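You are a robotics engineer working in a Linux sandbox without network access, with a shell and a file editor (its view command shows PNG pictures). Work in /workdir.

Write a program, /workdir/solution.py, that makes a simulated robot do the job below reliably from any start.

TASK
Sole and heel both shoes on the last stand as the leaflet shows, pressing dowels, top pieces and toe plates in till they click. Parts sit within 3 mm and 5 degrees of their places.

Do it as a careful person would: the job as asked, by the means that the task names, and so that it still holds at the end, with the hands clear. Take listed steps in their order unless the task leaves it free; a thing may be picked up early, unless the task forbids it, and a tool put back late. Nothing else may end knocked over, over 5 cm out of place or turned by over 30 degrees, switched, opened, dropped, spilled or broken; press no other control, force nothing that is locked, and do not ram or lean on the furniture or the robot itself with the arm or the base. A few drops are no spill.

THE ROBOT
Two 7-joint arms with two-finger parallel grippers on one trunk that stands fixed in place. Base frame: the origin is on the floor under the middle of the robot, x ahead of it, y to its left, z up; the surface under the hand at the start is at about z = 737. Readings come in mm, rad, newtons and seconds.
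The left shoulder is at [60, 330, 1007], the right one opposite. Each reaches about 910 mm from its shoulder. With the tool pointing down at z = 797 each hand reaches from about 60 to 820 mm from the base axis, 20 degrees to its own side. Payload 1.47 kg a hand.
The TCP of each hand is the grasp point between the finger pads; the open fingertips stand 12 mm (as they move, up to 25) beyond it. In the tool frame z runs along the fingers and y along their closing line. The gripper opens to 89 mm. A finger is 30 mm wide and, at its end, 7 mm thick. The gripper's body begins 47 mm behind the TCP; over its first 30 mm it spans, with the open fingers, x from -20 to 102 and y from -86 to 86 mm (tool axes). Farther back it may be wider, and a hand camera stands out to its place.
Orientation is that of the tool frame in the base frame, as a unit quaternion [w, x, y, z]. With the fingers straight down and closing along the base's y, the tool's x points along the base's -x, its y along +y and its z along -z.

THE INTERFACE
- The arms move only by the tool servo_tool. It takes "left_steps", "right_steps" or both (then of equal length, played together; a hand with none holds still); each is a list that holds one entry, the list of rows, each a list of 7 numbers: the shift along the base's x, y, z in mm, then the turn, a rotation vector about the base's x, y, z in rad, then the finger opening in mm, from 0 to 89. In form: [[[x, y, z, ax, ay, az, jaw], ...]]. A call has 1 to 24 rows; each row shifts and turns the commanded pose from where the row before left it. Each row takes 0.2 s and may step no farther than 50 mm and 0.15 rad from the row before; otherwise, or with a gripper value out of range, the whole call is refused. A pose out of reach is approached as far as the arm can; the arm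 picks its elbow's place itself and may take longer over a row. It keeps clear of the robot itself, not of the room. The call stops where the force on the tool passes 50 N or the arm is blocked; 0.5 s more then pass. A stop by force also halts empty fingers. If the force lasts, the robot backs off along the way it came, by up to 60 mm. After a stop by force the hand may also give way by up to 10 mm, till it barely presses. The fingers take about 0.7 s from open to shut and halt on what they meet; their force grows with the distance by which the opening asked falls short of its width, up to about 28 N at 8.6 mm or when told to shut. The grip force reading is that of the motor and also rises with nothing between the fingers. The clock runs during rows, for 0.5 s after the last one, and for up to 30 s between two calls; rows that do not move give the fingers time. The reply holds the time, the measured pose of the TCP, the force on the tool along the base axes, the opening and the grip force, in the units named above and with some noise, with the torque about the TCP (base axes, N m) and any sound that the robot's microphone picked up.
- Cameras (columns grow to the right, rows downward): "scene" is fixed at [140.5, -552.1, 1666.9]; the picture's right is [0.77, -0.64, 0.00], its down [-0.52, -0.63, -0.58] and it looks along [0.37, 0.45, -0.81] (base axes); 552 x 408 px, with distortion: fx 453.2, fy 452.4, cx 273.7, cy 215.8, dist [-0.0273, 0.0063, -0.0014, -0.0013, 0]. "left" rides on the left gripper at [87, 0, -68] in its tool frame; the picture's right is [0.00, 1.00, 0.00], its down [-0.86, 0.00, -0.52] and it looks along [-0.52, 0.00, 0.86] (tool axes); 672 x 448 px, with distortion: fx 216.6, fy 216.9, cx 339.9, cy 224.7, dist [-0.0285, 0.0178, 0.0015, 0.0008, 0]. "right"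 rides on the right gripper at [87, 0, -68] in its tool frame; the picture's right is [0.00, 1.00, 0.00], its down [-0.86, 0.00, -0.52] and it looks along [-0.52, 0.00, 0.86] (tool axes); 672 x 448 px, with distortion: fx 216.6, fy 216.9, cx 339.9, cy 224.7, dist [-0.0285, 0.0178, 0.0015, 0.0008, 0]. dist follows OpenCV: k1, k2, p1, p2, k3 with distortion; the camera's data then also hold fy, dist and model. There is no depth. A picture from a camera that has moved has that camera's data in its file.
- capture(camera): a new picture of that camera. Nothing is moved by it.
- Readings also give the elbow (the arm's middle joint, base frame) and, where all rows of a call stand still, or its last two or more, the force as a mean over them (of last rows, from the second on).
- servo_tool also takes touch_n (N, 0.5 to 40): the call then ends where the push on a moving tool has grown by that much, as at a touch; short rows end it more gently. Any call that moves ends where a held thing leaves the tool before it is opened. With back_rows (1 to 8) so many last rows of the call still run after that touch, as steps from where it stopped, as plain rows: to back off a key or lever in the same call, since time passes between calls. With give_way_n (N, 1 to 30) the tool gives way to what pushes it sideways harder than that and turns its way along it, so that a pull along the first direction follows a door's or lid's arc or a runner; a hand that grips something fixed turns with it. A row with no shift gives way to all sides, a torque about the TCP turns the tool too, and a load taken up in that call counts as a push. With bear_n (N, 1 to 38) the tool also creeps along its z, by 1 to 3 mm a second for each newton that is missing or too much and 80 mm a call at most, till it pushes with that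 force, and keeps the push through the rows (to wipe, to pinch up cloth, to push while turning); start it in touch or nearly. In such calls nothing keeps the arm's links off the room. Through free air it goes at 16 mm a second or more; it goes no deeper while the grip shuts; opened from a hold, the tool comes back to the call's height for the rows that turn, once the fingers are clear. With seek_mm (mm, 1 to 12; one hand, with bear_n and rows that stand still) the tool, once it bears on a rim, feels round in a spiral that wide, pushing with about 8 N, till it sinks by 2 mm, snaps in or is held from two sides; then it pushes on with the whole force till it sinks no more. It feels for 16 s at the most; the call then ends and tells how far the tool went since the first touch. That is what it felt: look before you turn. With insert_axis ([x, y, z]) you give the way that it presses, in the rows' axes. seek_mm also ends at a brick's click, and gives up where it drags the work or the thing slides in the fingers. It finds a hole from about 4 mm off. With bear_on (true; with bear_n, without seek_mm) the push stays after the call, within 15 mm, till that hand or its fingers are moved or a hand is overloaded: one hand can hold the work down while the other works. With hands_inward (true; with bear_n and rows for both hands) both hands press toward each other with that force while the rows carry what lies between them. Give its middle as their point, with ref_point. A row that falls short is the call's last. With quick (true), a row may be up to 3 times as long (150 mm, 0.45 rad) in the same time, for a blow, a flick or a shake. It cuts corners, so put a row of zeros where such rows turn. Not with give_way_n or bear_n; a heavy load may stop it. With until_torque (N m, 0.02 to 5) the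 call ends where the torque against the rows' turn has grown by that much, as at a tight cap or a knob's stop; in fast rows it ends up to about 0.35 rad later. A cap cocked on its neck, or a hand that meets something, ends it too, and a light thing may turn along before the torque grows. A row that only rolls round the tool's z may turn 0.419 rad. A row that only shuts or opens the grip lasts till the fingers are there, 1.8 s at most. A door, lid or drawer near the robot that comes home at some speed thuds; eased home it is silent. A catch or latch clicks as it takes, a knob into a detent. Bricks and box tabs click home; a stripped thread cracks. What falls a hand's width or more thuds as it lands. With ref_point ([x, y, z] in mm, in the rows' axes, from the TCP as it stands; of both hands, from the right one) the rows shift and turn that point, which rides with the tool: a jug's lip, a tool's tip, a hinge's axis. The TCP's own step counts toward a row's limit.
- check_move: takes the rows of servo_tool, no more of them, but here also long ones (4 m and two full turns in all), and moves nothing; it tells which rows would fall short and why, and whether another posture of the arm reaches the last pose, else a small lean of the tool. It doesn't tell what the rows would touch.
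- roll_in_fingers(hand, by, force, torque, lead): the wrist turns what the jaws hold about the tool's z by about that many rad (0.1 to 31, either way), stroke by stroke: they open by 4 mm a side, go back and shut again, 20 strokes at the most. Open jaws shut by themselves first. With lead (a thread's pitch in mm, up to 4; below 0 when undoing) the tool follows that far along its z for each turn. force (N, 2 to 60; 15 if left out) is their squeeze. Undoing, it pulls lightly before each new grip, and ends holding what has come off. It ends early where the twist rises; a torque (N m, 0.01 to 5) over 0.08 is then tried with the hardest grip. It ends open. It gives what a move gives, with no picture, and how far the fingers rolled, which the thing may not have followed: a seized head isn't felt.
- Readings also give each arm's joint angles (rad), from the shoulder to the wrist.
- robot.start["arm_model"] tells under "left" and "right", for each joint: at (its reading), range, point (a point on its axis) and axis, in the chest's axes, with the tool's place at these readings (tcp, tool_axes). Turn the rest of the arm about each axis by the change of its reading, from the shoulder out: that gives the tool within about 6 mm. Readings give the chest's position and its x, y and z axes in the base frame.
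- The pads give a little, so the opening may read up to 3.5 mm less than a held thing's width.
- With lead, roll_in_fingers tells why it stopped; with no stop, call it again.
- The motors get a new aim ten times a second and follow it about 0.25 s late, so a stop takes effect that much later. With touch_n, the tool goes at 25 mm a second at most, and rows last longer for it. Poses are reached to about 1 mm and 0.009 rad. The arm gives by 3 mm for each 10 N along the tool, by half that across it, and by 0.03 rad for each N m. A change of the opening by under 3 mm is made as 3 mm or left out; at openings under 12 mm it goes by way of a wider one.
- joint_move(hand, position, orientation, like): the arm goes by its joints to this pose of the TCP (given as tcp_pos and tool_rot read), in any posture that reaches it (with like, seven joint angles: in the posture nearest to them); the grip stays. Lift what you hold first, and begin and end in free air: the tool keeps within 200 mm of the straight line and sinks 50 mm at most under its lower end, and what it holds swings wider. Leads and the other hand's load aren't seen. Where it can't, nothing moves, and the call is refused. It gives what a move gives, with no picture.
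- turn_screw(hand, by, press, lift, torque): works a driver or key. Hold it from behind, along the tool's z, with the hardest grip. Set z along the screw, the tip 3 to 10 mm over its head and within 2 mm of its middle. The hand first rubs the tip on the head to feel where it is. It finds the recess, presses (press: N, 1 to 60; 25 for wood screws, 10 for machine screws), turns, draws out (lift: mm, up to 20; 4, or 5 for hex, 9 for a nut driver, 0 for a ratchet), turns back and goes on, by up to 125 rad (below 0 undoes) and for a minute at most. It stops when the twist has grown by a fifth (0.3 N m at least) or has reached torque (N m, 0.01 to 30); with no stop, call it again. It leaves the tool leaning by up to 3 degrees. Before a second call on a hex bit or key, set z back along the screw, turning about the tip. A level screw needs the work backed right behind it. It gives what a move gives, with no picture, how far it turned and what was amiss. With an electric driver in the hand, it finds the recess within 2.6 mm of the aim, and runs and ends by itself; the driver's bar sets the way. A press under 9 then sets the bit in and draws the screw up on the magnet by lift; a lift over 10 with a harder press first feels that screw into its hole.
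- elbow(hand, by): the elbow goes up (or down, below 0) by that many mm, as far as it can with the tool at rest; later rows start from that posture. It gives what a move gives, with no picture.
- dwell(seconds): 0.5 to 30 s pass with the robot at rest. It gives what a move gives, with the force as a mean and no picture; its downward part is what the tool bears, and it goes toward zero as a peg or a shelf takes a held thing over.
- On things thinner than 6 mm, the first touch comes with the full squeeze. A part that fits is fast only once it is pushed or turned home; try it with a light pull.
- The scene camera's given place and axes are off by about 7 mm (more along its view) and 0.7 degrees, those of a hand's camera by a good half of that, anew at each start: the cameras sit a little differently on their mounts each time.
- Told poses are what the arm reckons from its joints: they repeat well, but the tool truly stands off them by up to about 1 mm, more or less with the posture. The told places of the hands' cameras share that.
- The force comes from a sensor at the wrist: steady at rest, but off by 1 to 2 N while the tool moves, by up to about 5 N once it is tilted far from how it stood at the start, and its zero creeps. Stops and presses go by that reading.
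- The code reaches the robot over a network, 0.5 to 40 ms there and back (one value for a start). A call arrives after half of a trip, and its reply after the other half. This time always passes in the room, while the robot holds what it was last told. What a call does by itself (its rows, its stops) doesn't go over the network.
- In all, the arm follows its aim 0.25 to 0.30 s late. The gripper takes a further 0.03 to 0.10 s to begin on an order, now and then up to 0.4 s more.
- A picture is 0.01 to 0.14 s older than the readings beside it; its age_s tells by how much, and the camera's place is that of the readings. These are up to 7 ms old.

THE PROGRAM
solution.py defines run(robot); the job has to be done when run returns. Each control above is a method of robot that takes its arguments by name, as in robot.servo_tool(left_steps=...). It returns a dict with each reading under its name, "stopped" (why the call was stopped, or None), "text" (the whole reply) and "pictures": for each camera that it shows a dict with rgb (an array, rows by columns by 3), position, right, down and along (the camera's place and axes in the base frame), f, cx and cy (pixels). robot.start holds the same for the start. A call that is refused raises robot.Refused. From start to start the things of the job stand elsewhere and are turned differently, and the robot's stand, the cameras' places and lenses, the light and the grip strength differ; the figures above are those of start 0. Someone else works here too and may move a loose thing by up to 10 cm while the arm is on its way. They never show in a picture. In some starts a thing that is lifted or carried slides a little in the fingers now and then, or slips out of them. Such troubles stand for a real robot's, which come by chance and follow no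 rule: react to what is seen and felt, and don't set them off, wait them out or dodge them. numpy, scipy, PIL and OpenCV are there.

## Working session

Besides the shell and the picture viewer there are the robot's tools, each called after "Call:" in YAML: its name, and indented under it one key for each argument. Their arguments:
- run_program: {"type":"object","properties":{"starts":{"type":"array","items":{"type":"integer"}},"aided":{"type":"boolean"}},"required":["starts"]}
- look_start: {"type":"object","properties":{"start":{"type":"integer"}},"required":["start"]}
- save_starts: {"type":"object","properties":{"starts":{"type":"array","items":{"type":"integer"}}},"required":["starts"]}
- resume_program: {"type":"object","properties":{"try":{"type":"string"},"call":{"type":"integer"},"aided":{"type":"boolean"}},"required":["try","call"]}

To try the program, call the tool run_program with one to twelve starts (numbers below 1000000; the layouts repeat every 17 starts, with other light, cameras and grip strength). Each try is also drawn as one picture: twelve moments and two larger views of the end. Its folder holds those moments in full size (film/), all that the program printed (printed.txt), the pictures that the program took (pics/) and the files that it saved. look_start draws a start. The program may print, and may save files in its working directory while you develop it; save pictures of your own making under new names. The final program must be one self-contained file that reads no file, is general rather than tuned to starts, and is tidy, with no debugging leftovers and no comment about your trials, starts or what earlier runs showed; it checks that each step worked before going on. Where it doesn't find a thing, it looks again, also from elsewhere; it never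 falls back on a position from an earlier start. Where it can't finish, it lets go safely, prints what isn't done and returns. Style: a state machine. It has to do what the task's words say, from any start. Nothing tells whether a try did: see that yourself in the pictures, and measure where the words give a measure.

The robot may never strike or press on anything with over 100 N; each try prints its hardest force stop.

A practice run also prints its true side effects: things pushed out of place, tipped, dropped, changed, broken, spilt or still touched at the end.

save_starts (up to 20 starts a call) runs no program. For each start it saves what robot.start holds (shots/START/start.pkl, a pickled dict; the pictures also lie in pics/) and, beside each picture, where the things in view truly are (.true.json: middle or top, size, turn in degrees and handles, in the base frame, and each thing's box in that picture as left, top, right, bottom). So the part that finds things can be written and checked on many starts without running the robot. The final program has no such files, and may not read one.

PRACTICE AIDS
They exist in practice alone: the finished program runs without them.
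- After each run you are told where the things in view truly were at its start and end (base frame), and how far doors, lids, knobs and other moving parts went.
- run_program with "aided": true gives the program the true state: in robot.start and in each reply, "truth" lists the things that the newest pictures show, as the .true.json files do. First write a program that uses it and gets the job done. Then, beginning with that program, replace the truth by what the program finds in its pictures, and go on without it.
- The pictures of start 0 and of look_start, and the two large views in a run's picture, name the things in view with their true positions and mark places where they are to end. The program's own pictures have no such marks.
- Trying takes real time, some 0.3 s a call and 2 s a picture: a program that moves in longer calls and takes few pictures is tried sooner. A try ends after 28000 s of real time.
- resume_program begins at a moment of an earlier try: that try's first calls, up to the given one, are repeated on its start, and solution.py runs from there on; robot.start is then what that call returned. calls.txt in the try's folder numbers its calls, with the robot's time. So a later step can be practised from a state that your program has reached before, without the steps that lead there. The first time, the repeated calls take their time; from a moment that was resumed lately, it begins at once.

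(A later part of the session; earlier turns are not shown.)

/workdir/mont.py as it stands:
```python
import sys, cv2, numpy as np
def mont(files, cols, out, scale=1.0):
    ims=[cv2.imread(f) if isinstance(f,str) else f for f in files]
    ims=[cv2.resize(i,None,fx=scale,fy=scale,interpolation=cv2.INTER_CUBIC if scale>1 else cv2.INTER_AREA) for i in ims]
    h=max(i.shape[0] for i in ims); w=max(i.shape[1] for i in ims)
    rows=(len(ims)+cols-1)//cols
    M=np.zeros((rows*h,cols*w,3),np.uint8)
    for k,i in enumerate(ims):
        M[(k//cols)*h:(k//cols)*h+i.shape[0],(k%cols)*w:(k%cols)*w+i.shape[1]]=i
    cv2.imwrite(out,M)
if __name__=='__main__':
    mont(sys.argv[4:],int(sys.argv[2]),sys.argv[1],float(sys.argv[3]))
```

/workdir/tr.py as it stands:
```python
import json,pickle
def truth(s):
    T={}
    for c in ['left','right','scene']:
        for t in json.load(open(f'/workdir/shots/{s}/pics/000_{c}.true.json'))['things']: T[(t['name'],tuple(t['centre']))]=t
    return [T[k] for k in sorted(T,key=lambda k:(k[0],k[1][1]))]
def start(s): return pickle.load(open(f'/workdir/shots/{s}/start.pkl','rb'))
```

```bash
cd /workdir && cat dbg.py x9.py lg.py ds.py sm.py
```

```text
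# ================= development only =================
import pickle as _pk, time as _time, os as _os, traceback as _tb, builtins as _bi, io as _io, base64 as _b64, zlib as _zl
np.set_printoptions(precision=2, suppress=True, linewidth=220)
_LOG = open('log.txt', 'w') if not globals().get('OFFLINE') else None
def _log(*a):
    if _LOG: _bi.print(*a, file=_LOG); _LOG.flush()
    else: _bi.print(*a)
def print(*a):
    _log('>>>', *a)
    if _LOG and (CONFIG.get('loud') or CONFIG.get('snap') or 'Traceback' in str(a[0])): _bi.print(*a)
_S = dict(calls=0, pics=0, quiet=0, t0=_time.time(), snap=0)
_SHAPES = {f'{k}': v for k, v in list(globals().items()) if isinstance(v, Shape)}
_SHAPES.update({f'SHOE_{k}': v for k, v in SHOES.items()}); _SHAPES.update({f'SOLE_{k}': v for k, v in SOLES.items()}); _SHAPES.update({f'CORK_{k}': v for k, v in CORKS.items()})
def _ps(p): return f'{p[:3,3]} yaw {yaw_of(p):.1f} tilt {tilt_of(p):.1f}'
def _elb(h):
    a = _S.get('job') and _S['job'].arms[h]
    if not a: return ''
    p = a.posture(a.tool); al = unit(p.wrist - a.shoulder); e = a.reading('elbow') - a.shoulder; e = e - (e @ al) * al; up = unit(UP - al[2] * al)
    return f'E{np.degrees(np.arctan2(e @ np.cross(up, al), e @ up)) * MIRROR[h]:.0f}/{norm(a.reading("elbow") - p.elbow):.0f}/{p.stretch:.0f}'
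_call = Link.call
def _call2(self, control, **a):
    r = _call(self, control, **a); _S['calls'] += 1
    if control == 'capture':
        _S['pics'] += 1
        if 'truth' in r: _S['truth'] = r['truth']
        return r
    h = a.get('hand') or ('left' if 'left_steps' in a else 'right')
    rows = a.get(h + '_steps', [[]])[0]
    ex = {k: v for k, v in r.items() if not (k.startswith('left_') or k.startswith('right_') or 'joints allow' in k or k in ('stopped', 'text', 'clock', 'chest position', 'chest axes', 'pictures', 'truth'))}
    _log(f'   #{_S["calls"]} t{r["clock"]:.0f} {h[0]} {control if control!="servo_tool" else len(rows)}', np.sum(rows, 0)[:3] if rows else '', f'j{rows[-1][6]:.0f}' if rows else '',
         {k: v for k, v in a.items() if 'steps' not in k and k != 'insert_axis'} or '', '->', r[h + '_tcp_pos'], 'F', r[h + '_contact_force'], 'o', r[h + '_opening'], 'g', r[h + '_grip_force'],
         'q567', np.degrees(r[h + '_joint angles']).round(), _elb(h), (r['stopped'] or '')[:70], ex or '')
    return r
Link.call = _call2
_view = Arm.view
def _view2(self, picture, obstacles=None):
    v = _view(self, picture, obstacles); v.n = _S['pics']
    if _LOG:
        p = {k: x for k, x in picture.items() if k != 'rgb'}; p['png'] = cv2.imencode('.png', np.ascontiguousarray(picture['rgb'][:, :, ::-1]))[1]
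        _pk.dump(dict(picture=p, fix=self.fix, grey=self.grey, tool=self.tool, opening=self.opening, obstacles=obstacles and obstacles.__dict__, truth=_S.get('truth')), open(f'view_{v.n:03d}.pkl', 'wb'))
        _log(f'   view {v.n} {self.side}')
    return v
Arm.view = _view2
_fit = fit
_FITS = []
def fit(shape, views, guess, slack, *a, **k):
    s = _fit(shape, views, guess, slack, *a, **k)
    if not _S['quiet']:
        _log(f'  fit {shape.name} v{[v.n for v in views]} q{s.quality:.2f} s{s.seen:.2f} {_ps(s.pose)} d', shape.centre(s.pose) - shape.centre(guess), turn_vector(s.pose @ inverse(guess)))
        _FITS.append(([k for k, v in _SHAPES.items() if v is shape][0], [v.n for v in views], s.pose))
    return s
_locate = Bench.locate
def _locate2(self, shape, views, *a, **k):
    _S['quiet'] += 1; t = _time.time()
    try: r = _locate(self, shape, views, *a, **k)
    finally: _S['quiet'] -= 1
    _log(f'  locate {shape.name} v{[v.n for v in views]} {_time.time()-t:.1f}s', *[_ps(p.pose) for p in r])
    for p in r: _FITS.append(([k for k, v in _SHAPES.items() if v is shape][0], [v.n for v in views], p.pose))
    return r
Bench.locate = _locate2
_cal = calibrate
def calibrate(*a):
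    f, s = _cal(*a); _log('  calibrate', len(a[0]), f[:3, 3], turn_vector(f), _ps(s), a[3]); return f, s
class _P(_pk.Pickler):
    def persistent_id(s, o):
        if isinstance(o, Shape): return ('shape', [k for k, v in _SHAPES.items() if v is o][0])
        if isinstance(o, Link): return ('link', '')
        if isinstance(o, View): return ('none', '')
        if isinstance(o, type) and globals().get(o.__name__) is o: return ('class', o.__name__)
class _OldHold:
    def __new__(c, *a): return object.__new__(c)
def _unpickle(data, link):
    class U(_pk.Unpickler):
        def persistent_load(s, p): return dict(shape=_SHAPES.get(p[1]), link=link, none=None)[p[0]] if p[0] != 'class' else _OldHold if p[1] == 'Hold' and CONFIG.get('old') else globals()[p[1]]
    return U(_io.BytesIO(data)).load()
def _wrap(name):
    f = getattr(Job, name)
    def g(self):
        _S['job'] = self
        _log(f'== {name} [{20-len(self.steps)}]', self.steps and f'{self.step.shape.name} {self.step.side}', f'call {_S["calls"]} real {_time.time()-_S["t0"]:.0f}')
        if _LOG and name in ('find', 'plan', 'align', 'insert', 'press', 'inspect', 'recover', 'search', 'grasp', 'finish'):
            b = _io.BytesIO(); _P(b).dump((name, self.__dict__)); _SNAPS.setdefault(_S['calls'], _zl.compress(b.getvalue()))
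        if name == 'find' and (20 - len(self.steps) >= CONFIG.get('stop', 99) or _S['calls'] > CONFIG.get('cap', 850)): return None
        if name == 'find' and 20 - len(self.steps) in CONFIG.get('skip', ()):
            self.steps.pop(0); return self.find if self.steps else self.finish
        if name in CONFIG.get('hook', {}): return globals()[CONFIG['hook'][name]](self, f)
        if name == 'approach':
            h = self.hold; _log(f'  plan {h.arm.side} cost {h.cost:.0f} w{h.grip.width} {tuple(h.manner)} pick {_ps(h.pick@h.tool)} put {_ps(h.put@h.tool)}')
            if h.cost > 90 or self.errand != 'insert': print('HOLD', h.arm.side[0], round(h.cost), round(h.grip.width), tuple(map(int, h.manner)), 'via ' + self.errand if self.errand != 'insert' else '')
        return f(self)
    g.__name__ = name
    setattr(Job, name, g)
_SNAPS = {}
_names = list(Job.__dict__)
for _n in _names[_names.index('find_stand'):]:
    if not _n.startswith('_'): _wrap(_n)
_run = run
def run(robot):
    try:
        if CONFIG.get('snap'):
            link = Link(robot); job = Job.__new__(Job)
            name, job.__dict__ = _unpickle(_zl.decompress(_b64.b64decode(CONFIG['snap'])), link)
            _S['calls'] = CONFIG['call']
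            if not hasattr(job, 'failures'):
                job.failures, job.visited, job.place, job.presses, job.hold = [], [], None, 0, None
                for a in job.arms.values(): a.load = 0
                job.bench.leads = [Lead(*l, 180) for l in job.bench.leads]
            if not hasattr(job, 'unsurveyed'): job.unsurveyed = []
            if not hasattr(job, 'wary'): job.wary = False
            for a in job.arms.values():
                if not hasattr(a, 'model'): a.model, a.chest, a.room = CONFIG['models'][a.side], frame(0, 0, 1007), job.bench.fixtures()
            job.run(getattr(job, CONFIG.get('state', name)))
        else: _run(robot)
    except Exception:
        print(_tb.format_exc())
    finally:
        _pk.dump(_FITS, open('fits.pkl', 'wb')); _pk.dump(_SNAPS, open('snaps.pkl', 'wb'))
        print(f'calls {_S["calls"]} pics {_S["pics"]} real {_time.time()-_S["t0"]:.0f}')

# induced drops: open the fingers somewhere along the carry
_rng = np.random.default_rng(CONFIG.get('seed', 0))
_dropped = set()
def drop(self, f):
    k = [i for i, s in enumerate(leaflet_steps()) if s.side == self.step.side and s.shape is self.step.shape and np.allclose(s.place, self.step.place)][0]
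    if not _dropped: globals()['_rng'] = np.random.default_rng(int(abs(self.bench.stand[0, 3]) * 1000) + CONFIG.get('seed', 0))
    if k in _dropped or k not in CONFIG['drops'] or self.errand != 'insert': return f(self)
    _dropped.add(k)
    arm = self.arm
    over = shifted(self.shoe @ self.place, (self.step.entry + 16) * self.normal)
    poses, _ = route(arm, arm.within_reach(over @ inverse(self.held)), self.bench.obstacles(self.part), apply(self.held, self.part.shape.cloud[::3]))
    path = [arm.tool]
    for a, b in zip(path + poses, poses):
        n = int(max(norm(b[:3, 3] - a[:3, 3]) / 32, norm(turn_vector(b @ inverse(a))) / 7.5)) + 1
        path += [blend(a, b, (i + 1) / n) for i in range(n)]
    i = int(_rng.integers(1, len(path))); arm.aim = arm.tool
    if i > 12: arm.move(path[1:i - 10], 33)
    leg = [arm.aim] + path[max(1, i - 10) if i > 12 else 1:i + 3]; first = len(leg) - len(path[i:i + 3])
    leg += leg[-1:] * 2
    rows = [np.r_[b[:3, 3] - a[:3, 3], np.radians(turn_vector(b @ inverse(a))), arm.jaw if j + 2 < first else self.hold.grip.width + 6].tolist() for j, (a, b) in enumerate(zip(leg, leg[1:]))]
    arm.link.call('servo_tool', **{arm.side + '_steps': [rows]}); arm.aim = arm.tool; arm.jaw = self.hold.grip.width + 6
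    print('DROP', apply(inverse(self.bench.stand), self.part.shape.centre(path[i] @ self.held)).round())
    raise Setback('dropped')
def _truth(self):
    key = {'dark lift': 'dark', 'pale lift': 'pale', 'sole': 'sole'}.get(self.step.shape.name, self.step.shape.name)
    return [(np.array(t['centre']), t['tilt']) for t in _S.get('truth') or [] if key in t['name']]
def skip_on(self, f):
    print('GIVE UP')
    if self.holding():
        self.arm.aim = self.arm.tool; self.arm.move([shifted(self.arm.tool, 40 * UP)]); self.travel(shifted(self.rest_pose(self.arm), [0, 0, -150])); self.let_go()
    st = self.steps.pop(0)
    if st.shape.name == 'sole': self.steps = [s for s in self.steps if s.side != st.side]
    if 'lift' in st.shape.name: self.steps = [s for s in self.steps if s.side != st.side or s.shape is TOE_PLATE]
    self.held = None; self.hold, self.failures, self.visited = None, [], []
    return self.find if self.steps else self.finish
_looks = {}
_nl = Job.next_lookout
Job.next_lookout = lambda self: _nl(self) if _looks.get(len(self.steps), 0) < CONFIG.get('looks', 12) else None
def count_search(self, f):
    n = len(self.loose(self.step.shape))
    try: return f(self)
    finally:
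        _looks[len(self.steps)] = _looks.get(len(self.steps), 0) + 1
        T = _truth(self); known = [p.centre for p in self.loose(self.step.shape)[:n] + self.bench.fitted if p.shape.name == self.step.shape.name]
        _log('  TRUTH', *[f'{c} t{t}' for c, t in T if all(norm(c - k) > 9 for k in known)])
        for p in self.loose(self.step.shape)[n:]:
            c, t = min(T, key=lambda x: norm(x[0] - p.centre), default=(np.zeros(3), 0))
            print('FOUND' if norm(c - p.centre) < 10 else 'FALSE', apply(inverse(self.bench.stand), p.centre).round(), f't{tilt_of(p.pose):.0f}/{t} err', (p.centre - c).round())
#!/usr/bin/env python3
# lg.py run/start 'from regex' 'to regex' [width] : compact slice of a log
import sys,re,glob
d=(glob.glob('/workdir/runs/'+sys.argv[1].replace('/','_start')) or glob.glob(f'/workdir/runs/{sys.argv[1]}*'))[0]
on=False; w=int(sys.argv[4]) if len(sys.argv)>4 else 190
for l in open(d+'/log.txt'):
    if on and re.search(sys.argv[3],l): break
    if not on and re.search(sys.argv[2],l): on=True
    if not on: continue
    if not (len(sys.argv)>5 and 'q' in sys.argv[5]): l=re.sub(r' q567 \[[^]]*\]','',l)
    l=re.sub(r"'stops so far': '[^']*',? ?",'',l)
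    l=re.sub(r"'stopped in row[^']*': (\"[^\"]*\"|'[^']*'),? ?",'',l)
    l=re.sub(r'stopped in row (\d+) \(\w+ hand\): the force on the tool changed by as m\w*',r'TOUCH\1',l)
    l=re.sub(r'stopped in row (\d+) \(\w+ hand\):',r'STOP\1',l)
    l=re.sub(r"\{'touch_n': (\d+)\}",r'T\1',l); l=l.replace('{}','').replace('np.float64','')
    l=re.sub(r'Grip\(at=.*?width=([\d.]+).*?\)',r'w\1',l)
    l=re.sub(r'\s+',' ',l).replace('[ ','[').replace(' ]',']').replace(', ',' ').strip()
    if l.startswith('view'): continue
    print(l[:w])
#!/usr/bin/env python3
# ds.py run[/start] [width]: drop-test summary, only steps that gave up or had many setbacks
import sys,re,glob
from collections import Counter
pat=sys.argv[1].replace('/','_start'); W=int(sys.argv[2]) if len(sys.argv)>2 else 330; drops=Counter(); fails=Counter()
SHORT={'there is no way':'NOWAY','not where it was':'notthere','does not lie as':'lies','do not get round':'notround','grip has missed':'missed','does not go in':'notin','does not go home':'nothome','sits badly':'badly','left the':'SLIP','askew':'askew','not in its place':'notplace','met something':'MET','force on the tool':'TOUCH','not get there':'noreach','blocked':'BLOCKED'}
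for d in sorted(glob.glob('/workdir/runs/'+pat) or glob.glob('/workdir/runs/'+pat+'_*'),key=lambda d:int(d.split('start')[-1])):
    steps={}
    for l in open(d+'/log.txt'):
        m=re.match(r'== (\w+) \[(\d+)\] (.*) (left|right) call (\d+)',l)
        if m:
            name=m[3]; cur=steps.setdefault(int(m[2]),[name,f'{m[4][0].upper()} #{m[5]}'])
            if m[1]=='search': cur.append('S')
        elif l.startswith('>>>'):
            t=re.sub(r'\s+',' ',l[4:].strip()).replace('[ ','[').replace(' ]',']').replace('.','')
            if t.startswith('DROP'): drops[name]+=1; cur.append('D'+t[5:])
            elif t.startswith(('FOUND','FALSE')): cur.append(re.sub(r' err \[(-?[01] ?){3}\]','',t).replace('FOUND ','F'))
            elif t.startswith('GIVE'): fails[name]+=1; cur.append('GIVEUP')
            elif 'via' in t: cur.append('via-'+t.split('via ')[1][:3])
            elif t.startswith('Setback') and 'dropped' not in t: cur.append('!'+next((v for k,v in SHORT.items() if k in t),t[9:50]))
            elif t.startswith('Traceback'): cur.append('!!!CRASH')
        elif 'leant' in l: cur.append('!!!LEANT')
    print('#',d.split('/')[-1])
    for k,v in steps.items():
        t=' '.join(v); t=re.sub(r'(S ){2,}',lambda m:f'S{len(m[0])//2} ',t)
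        if 'GIVEUP' in t or t.count('!')>2 or '-a' in sys.argv: print(' ',k,t if len(t)<W else t[:W-40]+'…'+t[-38:])
print({k:f'{fails[k]}/{v}' for k,v in drops.items()})
#!/usr/bin/env python3
# sm.py run[/start] [-a]: one line per step; without -a only the steps with something to note
import sys,re,glob
pat=sys.argv[1].replace('/','_start'); ALL='-a' in sys.argv
for d in sorted(glob.glob('/workdir/runs/'+pat) or glob.glob('/workdir/runs/'+pat+'_*'),key=lambda d:int(d.split('start')[-1])):
    steps={}; cur=None; last=''
    for l in open(d+'/log.txt'):
        m=re.match(r'== (\w+) \[(\d+)\] (.*) call (\d+)',l)
        if m:
            cur=steps.setdefault(int(m[2]),[m[3].replace(' right',' R').replace(' left',' L')+' #'+m[4]+':'])
            if m[1] in('search','give_up','put_down','set_aside'): cur.append(m[1].upper()[:6])
        elif l.startswith('>>> calls'): last=l[4:].strip()
        elif l.startswith('>>>') and cur is not None:
            t=re.sub(r'\s+',' ',l[4:].strip()).replace('[ ','[').replace(' ]',']'); t=re.sub(r'^short [a-z ]+','sh ',t); t=re.sub(r'(\d\.\d)\d(?=[ \]])',r'\1',t) if not t.startswith('seen') else t[:10]+re.sub(r'(\d\.\d)\d',r'\1',t[10:])
            t=re.sub(r'stopped in row \d+ \(\w+ hand\): ','',t)
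            cur.append(t[:70])
        elif re.match(r'\w+Error',l): cur.append(l.strip())
        elif 'thud' in l: cur.append('THUD')
    n=int(d.split('start')[-1]); print('#',d.split('/')[-1],f'L{n%17}',last,'steps',max(steps))
    for k,v in steps.items():
        t=' | '.join(v); t=re.sub(r'(SEARCH \| ){2,}',lambda m:f'SEARCHx{m[0].count("S")} | ',t)
        if ALL or re.search(r'SEARCHx|Setback|NOT|GIVE|Error|THUD|seek [^89]|rubbed|slid \[[^\]]*[2-9]\.|HOLD . (1[3-9]|[2-9]\d)\d|via|tight|pressed 0',t): print(' ',k,t[:int(sys.argv[-1]) if sys.argv[-1].isdigit() and len(sys.argv)>2 else 420])
```

```bash
cd /workdir && ./ds.py 038 420
```

```text
# 038_start0
  1 shank L #100 !NOWAY S F[73 -122 -123] t0/180 err [-1 -0 -2] via-set !notround !NOWAY S F[72 -122 -123] t0/180 err [-2 0 -2] via-set !notround !NOWAY S8 GIVEUP
  7 dowel L #478 via-set !missed S4 FALSE [60 252 -116] t54/1 err [73 187 -125] via-set !notthere S FALSE [58 250 -115] t121/1 err [72 185 -124] via-set !missed S FALSE [56 249 -110] t90/1 err [70 184 -119] !NOWAY S FALSE [56 249 -110] t90/1 err [70 184 -119] !NOWAY S FALSE [56 249 -108] t90/1 err [70 184 -118] !notround !missed S FALSE [56 249 -110] t90/1 err [70 184 -119] !notrou… t90/1 err [71 187 -120] !NOWAY GIVEUP
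  8 sole L #583 D[235 78 57] S F[369 86 -112] t175/174 err [1 -0 3] !NOWAY S F[367 84 -110] t175/174 err [-2 -2 4] !NOWAY S F[368 85 -112] t174/174 err [-0 -0 3] !NOWAY S F[368 86 -111] t175/174 err [-0 -0 4] !NOWAY S F[370 86 -111] t174/174 err [1 0 4] !NOWAY S F[371 85 -112] t174/174 err [2 -1 3] !NOWAY S F[370 89 -115] t174/174 err [1 3 -0] !NOWAY S3 F[369 85 -110] t174/174 err [0 -0 4] !NOWAY GIVEUP
# 038_start2
  6 dowel L #400 S10 D[-3 27 59] GIVEUP
  7 dowel L #500 S2 F[71 36 -109] t90/90 !NOWAY S2 F[71 35 -107] t90/90 !NOWAY S5 F[74 36 -108] t90/90 err [5 1 -0] !NOWAY S GIVEUP
  9 sole R #608 D[84 -157 53] S F[43 -164 -112] t11/11 !nothome !nothome !nothome !nothome !notplace S F[102 -65 15] t3/3 !nothome !nothome !nothome !nothome GIVEUP
  19 toe plate L #1108 D[216 69 50] !notin !askew !notplace S F[186 75 31] t53/59 err [-5 1 3] !askew
# 038_start3
  18 toe plate R #1049 D[7 -458 50] S F[1 -572 -122] t180/180 err [-0 1 -6] !notthere S9 via-set !notthere GIVEUP
  19 toe plate L #1114 S5 F[1 -574 -124] t180/180 err [0 -1 -8] via-set !notthere S5 F[1 -574 -123] t180/180 err [-0 -1 -7] via-set !missed GIVEUP
# 038_start5
  5 dowel R #288 !notthere S10 !notthere D[135 -335 -28] GIVEUP
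  7 dowel L #474 !notthere S FALSE [7 81 -108] t90/2 err [6 21 -115] !notthere S FALSE [5 80 -108] t95/2 err [5 20 -114] via-set !missed S !TOUCH S !noreach S FALSE [7 81 -109] t90/2 err [6 21 -115] via-set !missed S2 !noreach S F[7 80 -109] t90/90 via-set !missed S F[7 81 -108] t90/90 via-set !notthere S F[5 79 -107] t90/90 err [-1 -2 0] via-set !notthere GIVEUP
  8 sole L #1116 !noreach !noreach !noreach !noreach !noreach !noreach !noreach !noreach !notthere S F[294 181 -103] t6/6 D[248 128 50] GIVEUP
  15 dark lift R #1221 D[14 -60 46] !nothome !nothome !nothome !nothome !nothome !nothome !notplace !notthere S F[146 319 -102] t0/0 !notplace GIVEUP
# 038_start7
  7 dowel L #381 !notround !notround !notround !notround via-set !missed S FALSE [50 97 -108] t90/180 err [47 40 -117] via-set S FALSE [165 55 19] t91/180 err [164 4 10] D[121 57 38] S FALSE [136 52 21] t90/180 err [136 -2 13] !nothome S FALSE [19 47 2] t90/180 err [19 -12 -7]
  13 pale lift R #750 D[15 -59 46] S5 !!!LEANT !!!LEANT !BLOCKED S5 GIVEUP
  19 toe plate L #1063 !NOWAY S F[161 -51 -119] t180/180 err [-0 -0 -4] !NOWAY S F[161 -49 -119] t180/180 err [-0 1 -4] !NOWAY S F[160 -51 -122] t180/180 err [-1 -1 -7] !NOWAY S4 F[163 -47 -113] t53/180 err [1 3 2] !NOWAY S F[161 -49 -122] t180/180 err [-0 1 -7] !NOWAY S2 GIVEUP
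# 038_start9
  16 top piece L #776 D[15 61 48] S10 !notin !notin GIVEUP
  17 top piece R #905 S3 FALSE [-7 235 -115] t180/0 err [55 583 -14] via-set S2 FALSE [159 -59 24] t0/0 err [197 278 125] D[14 -60 48] S5 GIVEUP
  19 toe plate L #1074 via-set S F[-38 98 -122] t180/180 err [0 -0 -6] via-set S9 GIVEUP
# 038_start12
  1 shank L #96 via-set !missed S F[38 -117 -123] t0/0 via-set !notround via-set !notround via-set !SLIP S F[44 -135 -122] t0/0 !noreach !noreach !noreach !noreach !noreach !noreach GIVEUP
  2 cork filler L #172 !noreach !noreach !noreach !noreach !noreach D[160 80 33] S2 F[167 95 -119] t180/180 err [0 -1 3] via-set !missed S F[167 95 -119] t180/180 err [0 -1 3] via-set !notround !TOUCH !NOWAY GIVEUP
  3 cork filler R #274 !TOUCH !TOUCH !TOUCH !TOUCH !TOUCH !TOUCH !TOUCH !TOUCH D[73 -396 -20] S F[72 -396 -104] t0/0
  7 dowel L #526 via-set S F[165 59 16] t88/90 via-set !missed S F[165 59 16] t96/90 !missed S F[169 61 15] t90/90 via-set S F[161 57 15] t90/90 via-set S F[169 61 16] t90/90 via-set !missed S F[171 60 14] t91/90 via-set !missed S F[172 61 15] t90/90 via-set !SLIP S F[168 63 15] t91/90 via-set !notround via-set !notround GIVEUP
  19 toe plate L #1439 via-set !notround via-set !notround via-set !notthere S F[113 -507 -115] t53/59 err [-5 3 2] via-set S F[156 55 33] t60/61 err [-4 -4 2] D[210 63 50] S F[215 59 33] t49/49 err [4 -4 4] !nothome !nothome !notin !nothome !nothome GIVEUP
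# 038_start14
  2 cork filler L #136 D[123 210 33] S10 GIVEUP
  7 dowel L #431 via-set !notround via-set !notround !missed S F[59 -314 -111] t90/90 !notthere S F[59 -314 -111] t90/90 !notround !missed S F[59 -314 -111] t90/90 !NOWAY S F[59 -313 -110] t90/90 via-set !notround via-set !notround !missed GIVEUP
  14 dark lift R #1015 S10 D[14 -60 46] GIVEUP
  16 dark lift L #1126 S10 GIVEUP
  19 toe plate L #1332 !NOWAY S F[134 -115 -122] t180/180 err [-1 1 -6] !NOWAY S4 F[137 -114 -117] t53/180 err [2 1 -1] !NOWAY S5 GIVEUP
{'shank': '2/14', 'cork filler': '2/16', 'dowel': '7/27', 'sole': '3/16', 'dark lift': '3/23', 'pale lift': '1/12', 'top piece': '2/9', 'toe plate': '6/9'}
```

```bash
cd /workdir && grep -n "^== \|^>>>" runs/038_start12/log.txt | awk -F: '$1>0' | sed -n '/\[1\] shank/,/\[2\] cork/p' | cut -c1-150 | head -70
```

```text
198:== find [1] shank left call 96 real 197
199:== plan [1] shank left call 96 real 197
205:== approach [1] shank left call 101 real 297
207:>>> HOLD r 131 66 (0, 0, 0, 0) via set down
215:== grasp [1] shank left call 105 real 302
219:>>> Setback: the grip has missed
220:== recover [1] shank left call 108 real 309
223:== find [1] shank left call 110 real 312
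224:== search [1] shank left call 110 real 313
233:>>> FOUND [  38. -117. -123.] t0/0 err [-0. -0. -1.]
234:== find [1] shank left call 115 real 323
235:== plan [1] shank left call 115 real 323
236:== approach [1] shank left call 115 real 380
238:>>> HOLD r 174 66 (0, 0, 0, 0) via set down
247:== grasp [1] shank left call 120 real 403
250:>>> Setback: the fingers do not get round the part
251:== recover [1] shank left call 122 real 404
252:== find [1] shank left call 122 real 404
253:== plan [1] shank left call 122 real 404
254:== approach [1] shank left call 122 real 481
256:>>> HOLD r 162 66 (0, 0, 0, 0) via set down
264:== grasp [1] shank left call 126 real 504
267:>>> Setback: the fingers do not get round the part
268:== recover [1] shank left call 128 real 506
269:== find [1] shank left call 128 real 506
270:== plan [1] shank left call 128 real 506
271:== approach [1] shank left call 128 real 598
273:>>> HOLD r 162 66 (0, 0, 0, 0) via set down
282:== grasp [1] shank left call 133 real 624
286:== carry [1] shank left call 136 real 630
287:== set_down [1] shank left call 136 real 630
289:>>> Setback: stopped in row 1 (right hand): the held thing left the tool; the commanded pose is now the measured one
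290:== recover [1] shank left call 137 real 631
293:== find [1] shank left call 139 real 634
294:== search [1] shank left call 139 real 634
302:>>> FOUND [  44. -135. -122.] t0/0 err [-1. -1.  0.]
303:== find [1] shank left call 143 real 645
304:== plan [1] shank left call 143 real 645
306:== approach [1] shank left call 144 real 699
308:>>> HOLD l 202 14 (0, 0, -48, 0) 
309:>>> tight
318:>>> Setback: the arm does not get there
319:== recover [1] shank left call 152 real 718
320:== find [1] shank left call 152 real 718
321:== plan [1] shank left call 152 real 718
322:== approach [1] shank left call 152 real 765
324:>>> HOLD l 202 14 (0, 180, -48, 0) 
329:>>> Setback: the arm does not get there
330:== recover [1] shank left call 156 real 776
331:== find [1] shank left call 156 real 776
332:== plan [1] shank left call 156 real 776
333:== approach [1] shank left call 156 real 837
335:>>> HOLD l 206 14 (0, 180, -40, 0) 
340:>>> Setback: the arm does not get there
341:== recover [1] shank left call 160 real 850
342:== find [1] shank left call 160 real 850
343:== plan [1] shank left call 160 real 850
344:== approach [1] shank left call 160 real 924
346:>>> HOLD l 210 14 (0, 0, 40, 0) 
347:>>> tight
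349:>>> tight
351:>>> tight
354:>>> Setback: the arm does not get there
355:== recover [1] shank left call 164 real 939
356:== find [1] shank left call 164 real 939
357:== plan [1] shank left call 164 real 939
358:== approach [1] shank left call 164 real 1228
360:>>> HOLD l 202 14 (0, 0, -48, 0) 
365:>>> Setback: the arm does not get there
366:== recover [1] shank left call 168 real 1245
```

```bash
cd /workdir && sed -n '150,219p;305,330p' runs/038_start12/log.txt | sed -E "s/'stops so far': '[^']*',? ?//; s/ +/ /g; s/\[ /[/g; s/ \]/]/g" | grep -v "^ view" | cut -c1-250 | sed -n '20,100p'
```

```text
 fit shank v[23] q0.79 s0.35 [459.64 -176.35 889.31] yaw -4.5 tilt 11.8 d [0.03 -0.01 -0.01] [0.16 0.06 -0.72]
 fit shank v[23] q0.86 s0.35 [459.61 -176.43 888.86] yaw -4.4 tilt 11.0 d [-0.01 -0.09 -0.46] [0.29 0.86 -0.66]
 fit shank v[23] q0.88 s0.36 [458.72 -176.37 887.04] yaw -4.4 tilt 10.1 d [-1.55 -0.01 0.65] [0.34 1.71 -0.67]
 fit shank v[23] q0.87 s0.34 [457.4 -176.27 886.8] yaw -4.4 tilt 11.8 d [2.27 -0.21 0.46] [0.24 -0.01 -0.67]
 fit shank v[23] q0.88 s0.36 [459.2 -176.41 887.99] yaw -4.4 tilt 10.6 d [-5.73 0.24 -0.4] [0.31 1.27 -0.66]
 fit shoes v[23] q0.88 s0.59 [377.13 -172.39 863.87] yaw -3.8 tilt 0.1 d [0.16 0.18 0.27] [0.03 0.09 0.]
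== insert [0] shank right call 86 real 185
 #87 t173 l 5 [3.08 -1.01 -12.59] j2 {'touch_n': 6} -> [457.8, -177.0, 897.8] F [0.4, 0.1, -0.1] o 14.3 g 27.4 q567 [46. 33. 12. 86. -19. 56. 62.] E-7/21/553 
 #88 t174 l 3 [0.28 -0.54 0.2] j2 {'touch_n': 6} -> [458.5, -178.7, 898.5] F [0.5, 0.0, -0.1] o 14.3 g 27.8 q567 [46. 33. 12. 85. -19. 56. 62.] E-7/21/554 
 #89 t175 l 3 [-0.14 0.48 -0.22] j2 {'touch_n': 6} -> [458.3, -177.6, 898.0] F [0.4, 0.0, -0.2] o 14.3 g 27.2 q567 [46. 33. 12. 85. -18. 57. 62.] E-7/21/555 
 #90 t176 l 8 [1.49 -0.1 -7.35] j2 {'touch_n': 4} -> [458.9, -178.1, 896.1] F [0.0, 0.1, 0.7] o 14.3 g 28.6 q567 [46. 34. 12. 85. -18. 57. 62.] E-7/21/556 stopped in row 5 (left hand): the force on the tool changed by as much {'stopped in row 5 (left
>>> short shank 3.9
== release [0] shank right call 90 real 191
 #91 t178 l 6 [0. 0. 0.] j28 -> [458.8, -178.1, 896.1] F [0.5, 0.0, 0.1] o 27.7 g 0.0 q567 [46. 34. 11. 85. -19. 57. 62.] E-7/21/557 
 #92 t179 l 3 [0. 0. 19.8] j28 -> [458.7, -177.6, 916.0] F [0.4, 0.0, 0.0] o 27.7 g 0.1 q567 [46. 32. 12. 83. -18. 60. 62.] E-7/20/561 
== inspect [0] shank right call 92 real 193
 fit shank v[24] q0.95 s1.00 [462.73 -179.1 870.16] yaw -4.0 tilt 11.4 d [-1.22 -0.96 -0.87] [0. 0.02 -0.22]
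 fit shoes v[24] q0.92 s0.60 [377.02 -172.68 863.8] yaw -3.8 tilt 0.1 d [0.05 -0.11 0.11] [0.01 0.14 0.]
>>> seen 0.95 [-1.12 -0.67 -0.73] [0.02 -0.03 -0.22]
== press [0] shank right call 93 real 194
 #94 t181 l 5 [0.35 -0.51 -7.12] j0 -> [459.4, -178.5, 909.0] F [0.3, 0.1, 0.0] o 0.0 g 23.1 q567 [45. 32. 12. 85. -18. 57. 61.] E-7/21/556 
 #95 t184 l 11 [-0.28 0.31 -20.09] j0 {'touch_n': 4} -> [459.1, -178.5, 894.4] F [-0.2, 0.4, 1.1] o 0.0 g 21.9 q567 [46. 33. 12. 86. -19. 56. 61.] E-7/21/553 stopped in row 11 (left hand): the force on the tool changed by as muc {'stopped in row 11 (
>>> before -0.5
 #96 t185 l 3 [0. 0. 14.] j0 -> [458.9, -178.7, 908.6] F [0.3, -0.1, 0.0] o 0.0 g 23.1 q567 [45. 32. 12. 85. -18. 57. 61.] E-7/21/556 
== next_step [0] shank right call 96 real 197
== find [1] shank left call 96 real 197
== plan [1] shank left call 96 real 197
 #97 t220 l 24 [-66.6 464.03 90.03] j0 -> [391.8, 285.2, 999.6] F [0.3, -0.2, 0.0] o 0.0 g 23.3 q567 [17. -30. -8. 140. -4. 68. 3.] E-5/23/343 
 #98 t223 l 9 [-22.2 154.67 30.01] j0 -> [369.6, 439.6, 1030.5] F [0.1, -0.1, -0.3] o 0.0 g 22.4 q567 [8. -32. -21. 133. -11. 77. -8.] E-15/70/371 
 #99 t224 l elbow {'hand': 'left', 'by': 17.253548883456233} -> [369.5, 439.5, 1030.3] F [0.1, -0.1, -0.3] o 0.0 g 22.1 q567 [2. -31. -17. 134. -9. 76. -11.] E-12/54/370 
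 #100 t224 l elbow {'hand': 'left', 'by': 14.15255057406489} -> [369.6, 439.4, 1030.4] F [0.1, -0.2, -0.2] o 0.0 g 22.2 q567 [2. -31. -17. 134. -9. 76. -11.] E-12/54/371 
 #101 t225 l elbow {'hand': 'left', 'by': 14.172748821347113} -> [369.6, 439.4, 1030.4] F [0.2, -0.3, -0.2] o 0.0 g 22.7 q567 [2. -31. -17. 134. -9. 76. -11.] E-12/54/371 
== approach [1] shank left call 101 real 297
 plan right cost 131 w65.99615660993561 (False, 0, 0, 0) pick [444.71 -237.49 761.63] yaw -94.0 tilt 152.3 put [541.62 -64.84 901.24] yaw 26.2 tilt 152.3
>>> HOLD r 131 66 (0, 0, 0, 0) via set down
 #102 t230 r 17 [18.38 173.97 -203.7] j79 -> [387.2, -266.5, 822.8] F [-1.0, -0.1, 0.4] o 78.7 g 0.1 q567 [6. -9. -8. 156. 43. 41. 57.] E-1/7/263 
 fit shank v[25] q0.87 s1.00 [443.42 -241.26 742.51] yaw -4.8 tilt 0.2 d [-1.06 -0.5 0.18] [0.15 -0.19 -0.82]
 #104 t232 r 7 [55.58 19.13 -43.31] j79 -> [443.0, -246.3, 779.7] F [-1.1, -0.1, 0.2] o 78.7 g 0.1 q567 [9. 8. -6. 145. 55. 36. 50.] E1/5/315 
 fit shank v[25, 26] q0.69 s0.72 [441.64 -246.13 745.87] yaw -0.4 tilt 2.9 d [-1.87 -4.85 3.37] [0.7 2.93 4.45]
 fit shank v[25, 26] q0.64 s0.73 [440.58 -245.35 745.91] yaw -4.3 tilt 0.0 d [-0.97 0.75 0.03] [0.01 0.02 -3.9]
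== grasp [1] shank left call 105 real 302
 #106 t233 r 5 [-0.32 3.62 -14.43] j79 {'touch_n': 5} -> [443.6, -243.8, 765.8] F [-0.7, 0.3, 0.8] o 78.7 g 0.1 q567 [8. 13. -6. 141. 51. 40. 49.] E2/8/334 
 #107 t234 r 3 [-0.6 0.41 -0.37] j79 {'touch_n': 5} -> [442.5, -243.5, 765.1] F [-1.4, -0.2, 1.2] o 78.7 g 0.0 q567 [8. 13. -6. 141. 51. 40. 49.] E2/8/333 
 #108 t237 r 5 [0. 0. 0.] j0 -> [445.8, -245.4, 769.0] F [1.2, -2.3, 6.7] o 0.0 g 23.3 q567 [8. 12. -7. 141. 51. 40. 49.] E2/7/335 
>>> Setback: the grip has missed
 #144 t415 r 15 [-24.4 -138.7 187.75] j89 -> [371.0, -439.3, 1028.4] F [-0.3, 0.1, 0.3] o 88.8 g 0.1 q567 [-19. -29. -0. 134. 0. 75. -19.] E-0/1/369 
== approach [1] shank left call 144 real 699
 plan left cost 202 w14.5 (False, 0, -48, 0) pick [408.12 -252.56 767.11] yaw 12.6 tilt 132.0 put [458.57 -57.75 895.02] yaw -3.8 tilt 120.5
>>> HOLD l 202 14 (0, 0, -48, 0) 
>>> tight
 #145 t430 l 18 [-21.37 -326.86 -129.96] j28 {'touch_n': 10} -> [347.5, 111.8, 899.8] F [0.5, 0.2, 0.3] o 28.0 g 0.0 q567 [13. -29. 34. 158. -8. 34. 36.] E16/82/260 
 #146 t431 l elbow {'hand': 'left', 'by': 21.45032601260118} -> [347.7, 112.1, 900.7] F [0.4, 0.3, 0.3] o 28.0 g 0.1 q567 [24. -26. 22. 157. -19. 35. 44.] E10/50/261 
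 #147 t442 l 14 [-16.62 -254.23 -101.08] j28 {'touch_n': 10} -> [331.6, -142.8, 799.8] F [0.8, 0.0, 0.9] o 28.0 g 0.1 q567 [41. 36. 39. 111. -75. 69. 120.] E-22/87/461 
 #148 t443 l elbow {'hand': 'left', 'by': 28.07553291918748} -> [331.2, -142.8, 799.5] F [0.8, 0.0, 0.8] o 28.0 g 0.1 q567 [57. 31. 19. 112. -67. 60. 117.] E-10/40/460 
 #149 t445 l 5 [-4.75 -72.64 -28.88] j28 {'touch_n': 10} -> [329.4, -165.3, 791.1] F [0.8, 0.0, 0.7] o 28.0 g 0.0 q567 [60. 36. 18. 106. -67. 62. 122.] E-11/40/482 {'left hand out of reach, approached as far as the arm can': 'row 2 (row 2: the arm wo
 #150 t446 l 3 [-2.53 -49.02 -20.62] j28 -> [329.4, -165.2, 791.3] F [0.8, 0.1, 0.7] o 28.0 g 0.0 q567 [60. 36. 18. 106. -67. 62. 122.] E-11/40/482 {'left hand out of reach, approached as far as the arm can': 'row 1 (row 1: the arm would meet the oth
 #151 t446 l 3 [-2.53 -49.12 -20.82] j28 -> [329.4, -165.2, 791.3] F [0.7, 0.0, 0.7] o 28.0 g 0.1 q567 [60. 36. 18. 106. -67. 62. 122.] E-11/40/482 {'left hand out of reach, approached as far as the arm can': 'row 1 (row 1: the arm would meet the oth
 #152 t447 l 8 [0. 0. 237.35] j28 {'touch_n': 6} -> [329.4, -165.2, 791.3] F [0.8, 0.1, 0.8] o 28.0 g 0.0 q567 [60. 36. 18. 106. -67. 62. 122.] E-11/40/482 {'left hand out of reach, approached as far as the arm can': 'row 1 (row 1: the arm would meet
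>>> Setback: the arm does not get there
== recover [1] shank left call 152 real 718
== find [1] shank left call 152 real 718
== plan [1] shank left call 152 real 718
== approach [1] shank left call 152 real 765
 plan left cost 202 w14.5 (False, 180, -48, 0) pick [408.12 -252.56 767.11] yaw 12.6 tilt 132.0 put [458.29 -57.69 895.32] yaw -3.8 tilt 120.5
>>> HOLD l 202 14 (0, 180, -48, 0) 
 #153 t467 l 3 [-2.53 -49.12 -20.82] j28 -> [329.4, -165.2, 791.3] F [0.9, 0.1, 0.8] o 28.0 g 0.0 q567 [60. 36. 18. 106. -67. 62. 122.] E-11/40/482 {'left hand out of reach, approached as far as the arm can': 'row 1 (row 1: the arm would meet the oth
 #154 t467 l 3 [-2.53 -49.12 -20.82] j28 -> [329.4, -165.2, 791.3] F [1.0, 0.0, 0.7] o 28.0 g 0.0 q567 [60. 36. 18. 106. -67. 62. 122.] E-11/40/482 {'left hand out of reach, approached as far as the arm can': 'row 1 (row 1: the arm would meet the oth
 #155 t468 l 3 [-2.53 -49.12 -20.82] j28 -> [329.4, -165.2, 791.3] F [0.9, 0.0, 0.7] o 28.0 g 0.1 q567 [60. 36. 18. 106. -67. 62. 122.] E-11/40/482 {'left hand out of reach, approached as far as the arm can': 'row 1 (row 1: the arm would meet the oth
 #156 t469 l 8 [0. 0. 237.35] j28 {'touch_n': 6} -> [329.4, -165.2, 791.3] F [0.9, 0.0, 0.7] o 28.0 g 0.0 q567 [60. 36. 18. 106. -67. 62. 122.] E-11/40/482 {'left hand out of reach, approached as far as the arm can': 'row 1 (row 1: the arm would meet
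>>> Setback: the arm does not get there
== recover [1] shank left call 156 real 776
```

```bash
cd /workdir && grep -h -o "(row [0-9]*: [^)]*)" runs/03[4-8]*/log.txt | sed -E 's/row [0-9]+: //; s/[0-9]+/N/g' | sort | uniq -c | sort -rn | head; grep -c "would meet" runs/03[4-8]*/log.txt | grep -v ":0"; grep "#152 \|#149 " runs/038_start12/log.txt | sed -E 's/.*E-11/E/' | cut -c1-700; grep -n "would meet" runs/038_start5/log.txt | head -3 | cut -c1-420
```

```text
     84 (the arm would meet the other arm; short by N.N mm and N.N rad)
     41 (the arm is stretched; short by N.N mm and N.N rad)
     14 (joint N at its end (N is at the shoulder)
      6 (joint N, N at its end (N is at the shoulder)
      1 (the arm would meet the robot's body; short by N.N mm and N.N rad)
runs/034_start28/log.txt:40
runs/038_start12/log.txt:44
runs/038_start7/log.txt:1
E/40/482  {'left hand out of reach, approached as far as the arm can': 'row 2 (row 2: the arm would meet the other arm; short by 15.0 mm and 0.052 rad)'}
E/40/482  {'left hand out of reach, approached as far as the arm can': 'row 1 (row 1: the arm would meet the other arm; short by 30.0 mm and 0.0 rad)'}
```

```bash
cd /workdir && cat fk.py off.py | head -90; for r in 034_start28 038_start7; do grep -n "would meet" runs/$r/log.txt | sed -E 's/F \[.*q567/q/; s/\{.left hand out.*\(row/(/; s/\{.right hand out.*\(row/(/; s/ +/ /g' | awk '{k=$0; sub(/.*->/,"",k); k=substr(k,1,12); if(k!=p) print; p=k}' | cut -c1-220 | head -5; done
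```

```text
from off import *
import re
def fk(st,side,q):
    m=st['arm_model'][side]; T=np.eye(4); pts=[]
    for at,p,a,qq in zip(m['at'],m['point'],m['axis'],q):
        pts.append(apply(T,p)+st['chest position'])
        T=T@turned(np.eye(4),np.array(a)*(qq-np.degrees(at)),np.array(p,float))
    return np.array(pts),apply(T,m['tcp'])+st['chest position']
if __name__=='__main__':
  for run in ('036/2','036/12','036/16'):
    st=start(int(run.split('/')[1])); job=snap(run,max(pickle.load(open(rd(run)+'/snaps.pkl','rb')))); S=job.bench.stand
    print(run,ps(S),'leaflet',job.bench.leaflet is not None and ps(job.bench.leaflet))
    for l in open(rd(run)+'/log.txt'):
        if 'blocked' in l and 'q567' in l:
            q=np.array(re.search(r'q567 \[([^]]*)\]',l)[1].split(),float); P,t=fk(st,'left',q)
            print(l[:8],'elbow',P[3].round(),'j5',P[4].round(),'j6',P[5].round(),'j7',P[6].round(),'tcp',t.round(),'| stand: elbow',apply(inverse(S),P[3]).round(),'wrist',apply(inverse(S),P[5]).round())
import glob,time,sys,pickle,zlib
OFFLINE=True; CONFIG={}
for f in sorted(glob.glob('/workdir/src/*.py')): exec(compile(open(f).read(),f,'exec'))
exec(compile(open('/workdir/dbg.py').read(),'dbg.py','exec'))
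from tr import *
from mont import mont
SH=_SHAPES; ps=_ps; ST=_S; rawfit=_fit
def rd(run): return (glob.glob(f'/workdir/runs/{run}') or glob.glob('/workdir/runs/'+run.replace('/','_start')) or glob.glob(f'/workdir/runs/{run}*'))[0]
def view(run,n):
    d=pickle.load(open(f'{rd(run)}/view_{int(n):03d}.pkl','rb')); p=d['picture']; p['rgb']=cv2.imdecode(p['png'],1)[:,:,::-1]
    o=None
    if d['obstacles']: o=Obstacles.__new__(Obstacles); o.__dict__=d['obstacles']
    v=View(p,d['fix'],d['grey'],d['tool'],d['opening'],o); v.n=int(n); v.truth=d.get('truth'); return v
def snap(run,call=None):
    S=pickle.load(open(rd(run)+'/snaps.pkl','rb'))
    class R: start=start(0)
    job=Job.__new__(Job); name,job.__dict__=_unpickle(zlib.decompress(S[call if call is not None else min(S)]),Link(R))
    for a in job.arms.values():
        if not hasattr(a,'model'): a.model,a.chest,a.room=R.start['arm_model'][a.side],frame(0,0,1007),job.bench.fixtures()
    return job
def draw(im,v,shape,pose,c=(0,255,0),sc=1,o=(0,0)):
    P=apply(pose,shape.contour(v,pose)[0])
    for p,s in zip(v.project(P),v.shows(P)): cv2.circle(im,tuple(((p+.5-o)*sc-.5).round().astype(int)),0 if sc<2 else 1,c if s else (0,0,255),-1)
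def image(v,sc=1): return cv2.resize(np.ascontiguousarray(v.rgb[:,:,::-1].astype(np.uint8)),None,fx=sc,fy=sc,interpolation=cv2.INTER_CUBIC if sc>1 else cv2.INTER_AREA)
if __name__=='__main__':
    # off.py cols scale run:n ...   (suffix - for no overlay)
    cols,sc=int(sys.argv[1]),float(sys.argv[2]); ims=[]
    for a in sys.argv[3:]:
        if ':' in a: run,a=a.split(':')
        v=view(run,a.rstrip('-')); im=image(v,sc)
        if not a.endswith('-'):
            for k,ns,pose in pickle.load(open(rd(run)+'/fits.pkl','rb')):
                if v.n in ns: draw(im,v,SH[k],pose,(0,255,0),sc)
        cv2.putText(im,f'{run}:{a}',(5,20),0,0.6,(0,255,255),2); ims.append(im)
    mont(ims,cols,'/workdir/v/a.png')
477: #244 t487 l 12 [ -2.54 71.84 245.04] j53 -> [340.3, -157.1, 793.3] q [ 64. 53. 6. 67. -21. 88. -26.] E-5/11/601 ( 2: the arm would meet the other arm; short by 20.0 mm and 0.0 rad)'}
479: #246 t490 l 12 [ -2.3 71.33 234.44] j53 -> [340.4, -157.1, 793.4] q [ 64. 53. 6. 67. -21. 88. -26.] E-5/11/601 ( 2: the arm would meet the other arm; short by 29.0 mm and 0.0 rad)'}
485: #248 t491 l 12 [ -2.54 71.71 234.34] j53 -> [340.3, -157.1, 793.3] q [ 64. 53. 6. 67. -21. 88. -26.] E-5/11/601 ( 2: the arm would meet the other arm; short by 29.0 mm and 0.0 rad)'}
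487: #250 t494 l 12 [ -2.51 71.69 234.44] j53 -> [340.4, -157.1, 793.3] q [ 64. 53. 6. 67. -21. 88. -26.] E-5/11/601 ( 2: the arm would meet the other arm; short by 29.0 mm and 0.0 rad)'}
488: #251 t494 l 8 [ -7.12 12.36 234.44] j53 {'touch_n': 6} -> [340.3, -157.1, 793.3] q [ 64. 53. 6. 67. -21. 88. -26.] E-5/11/601 ( 1: the arm would meet the other arm; short by 29.0 mm and 0.0 rad)'}
1579: #834 t1903 l 2 [-0.6 -0.71 0. ] j89 {'touch_n': 10} -> [316.4, 94.2, 898.0] q [ 18. -38. 46. 168. 126. 9. -177.] E20/111/245 ( 2: the arm would meet the robot's body; short by 0.0 mm and 0.07 rad)", 'stops so far':
```

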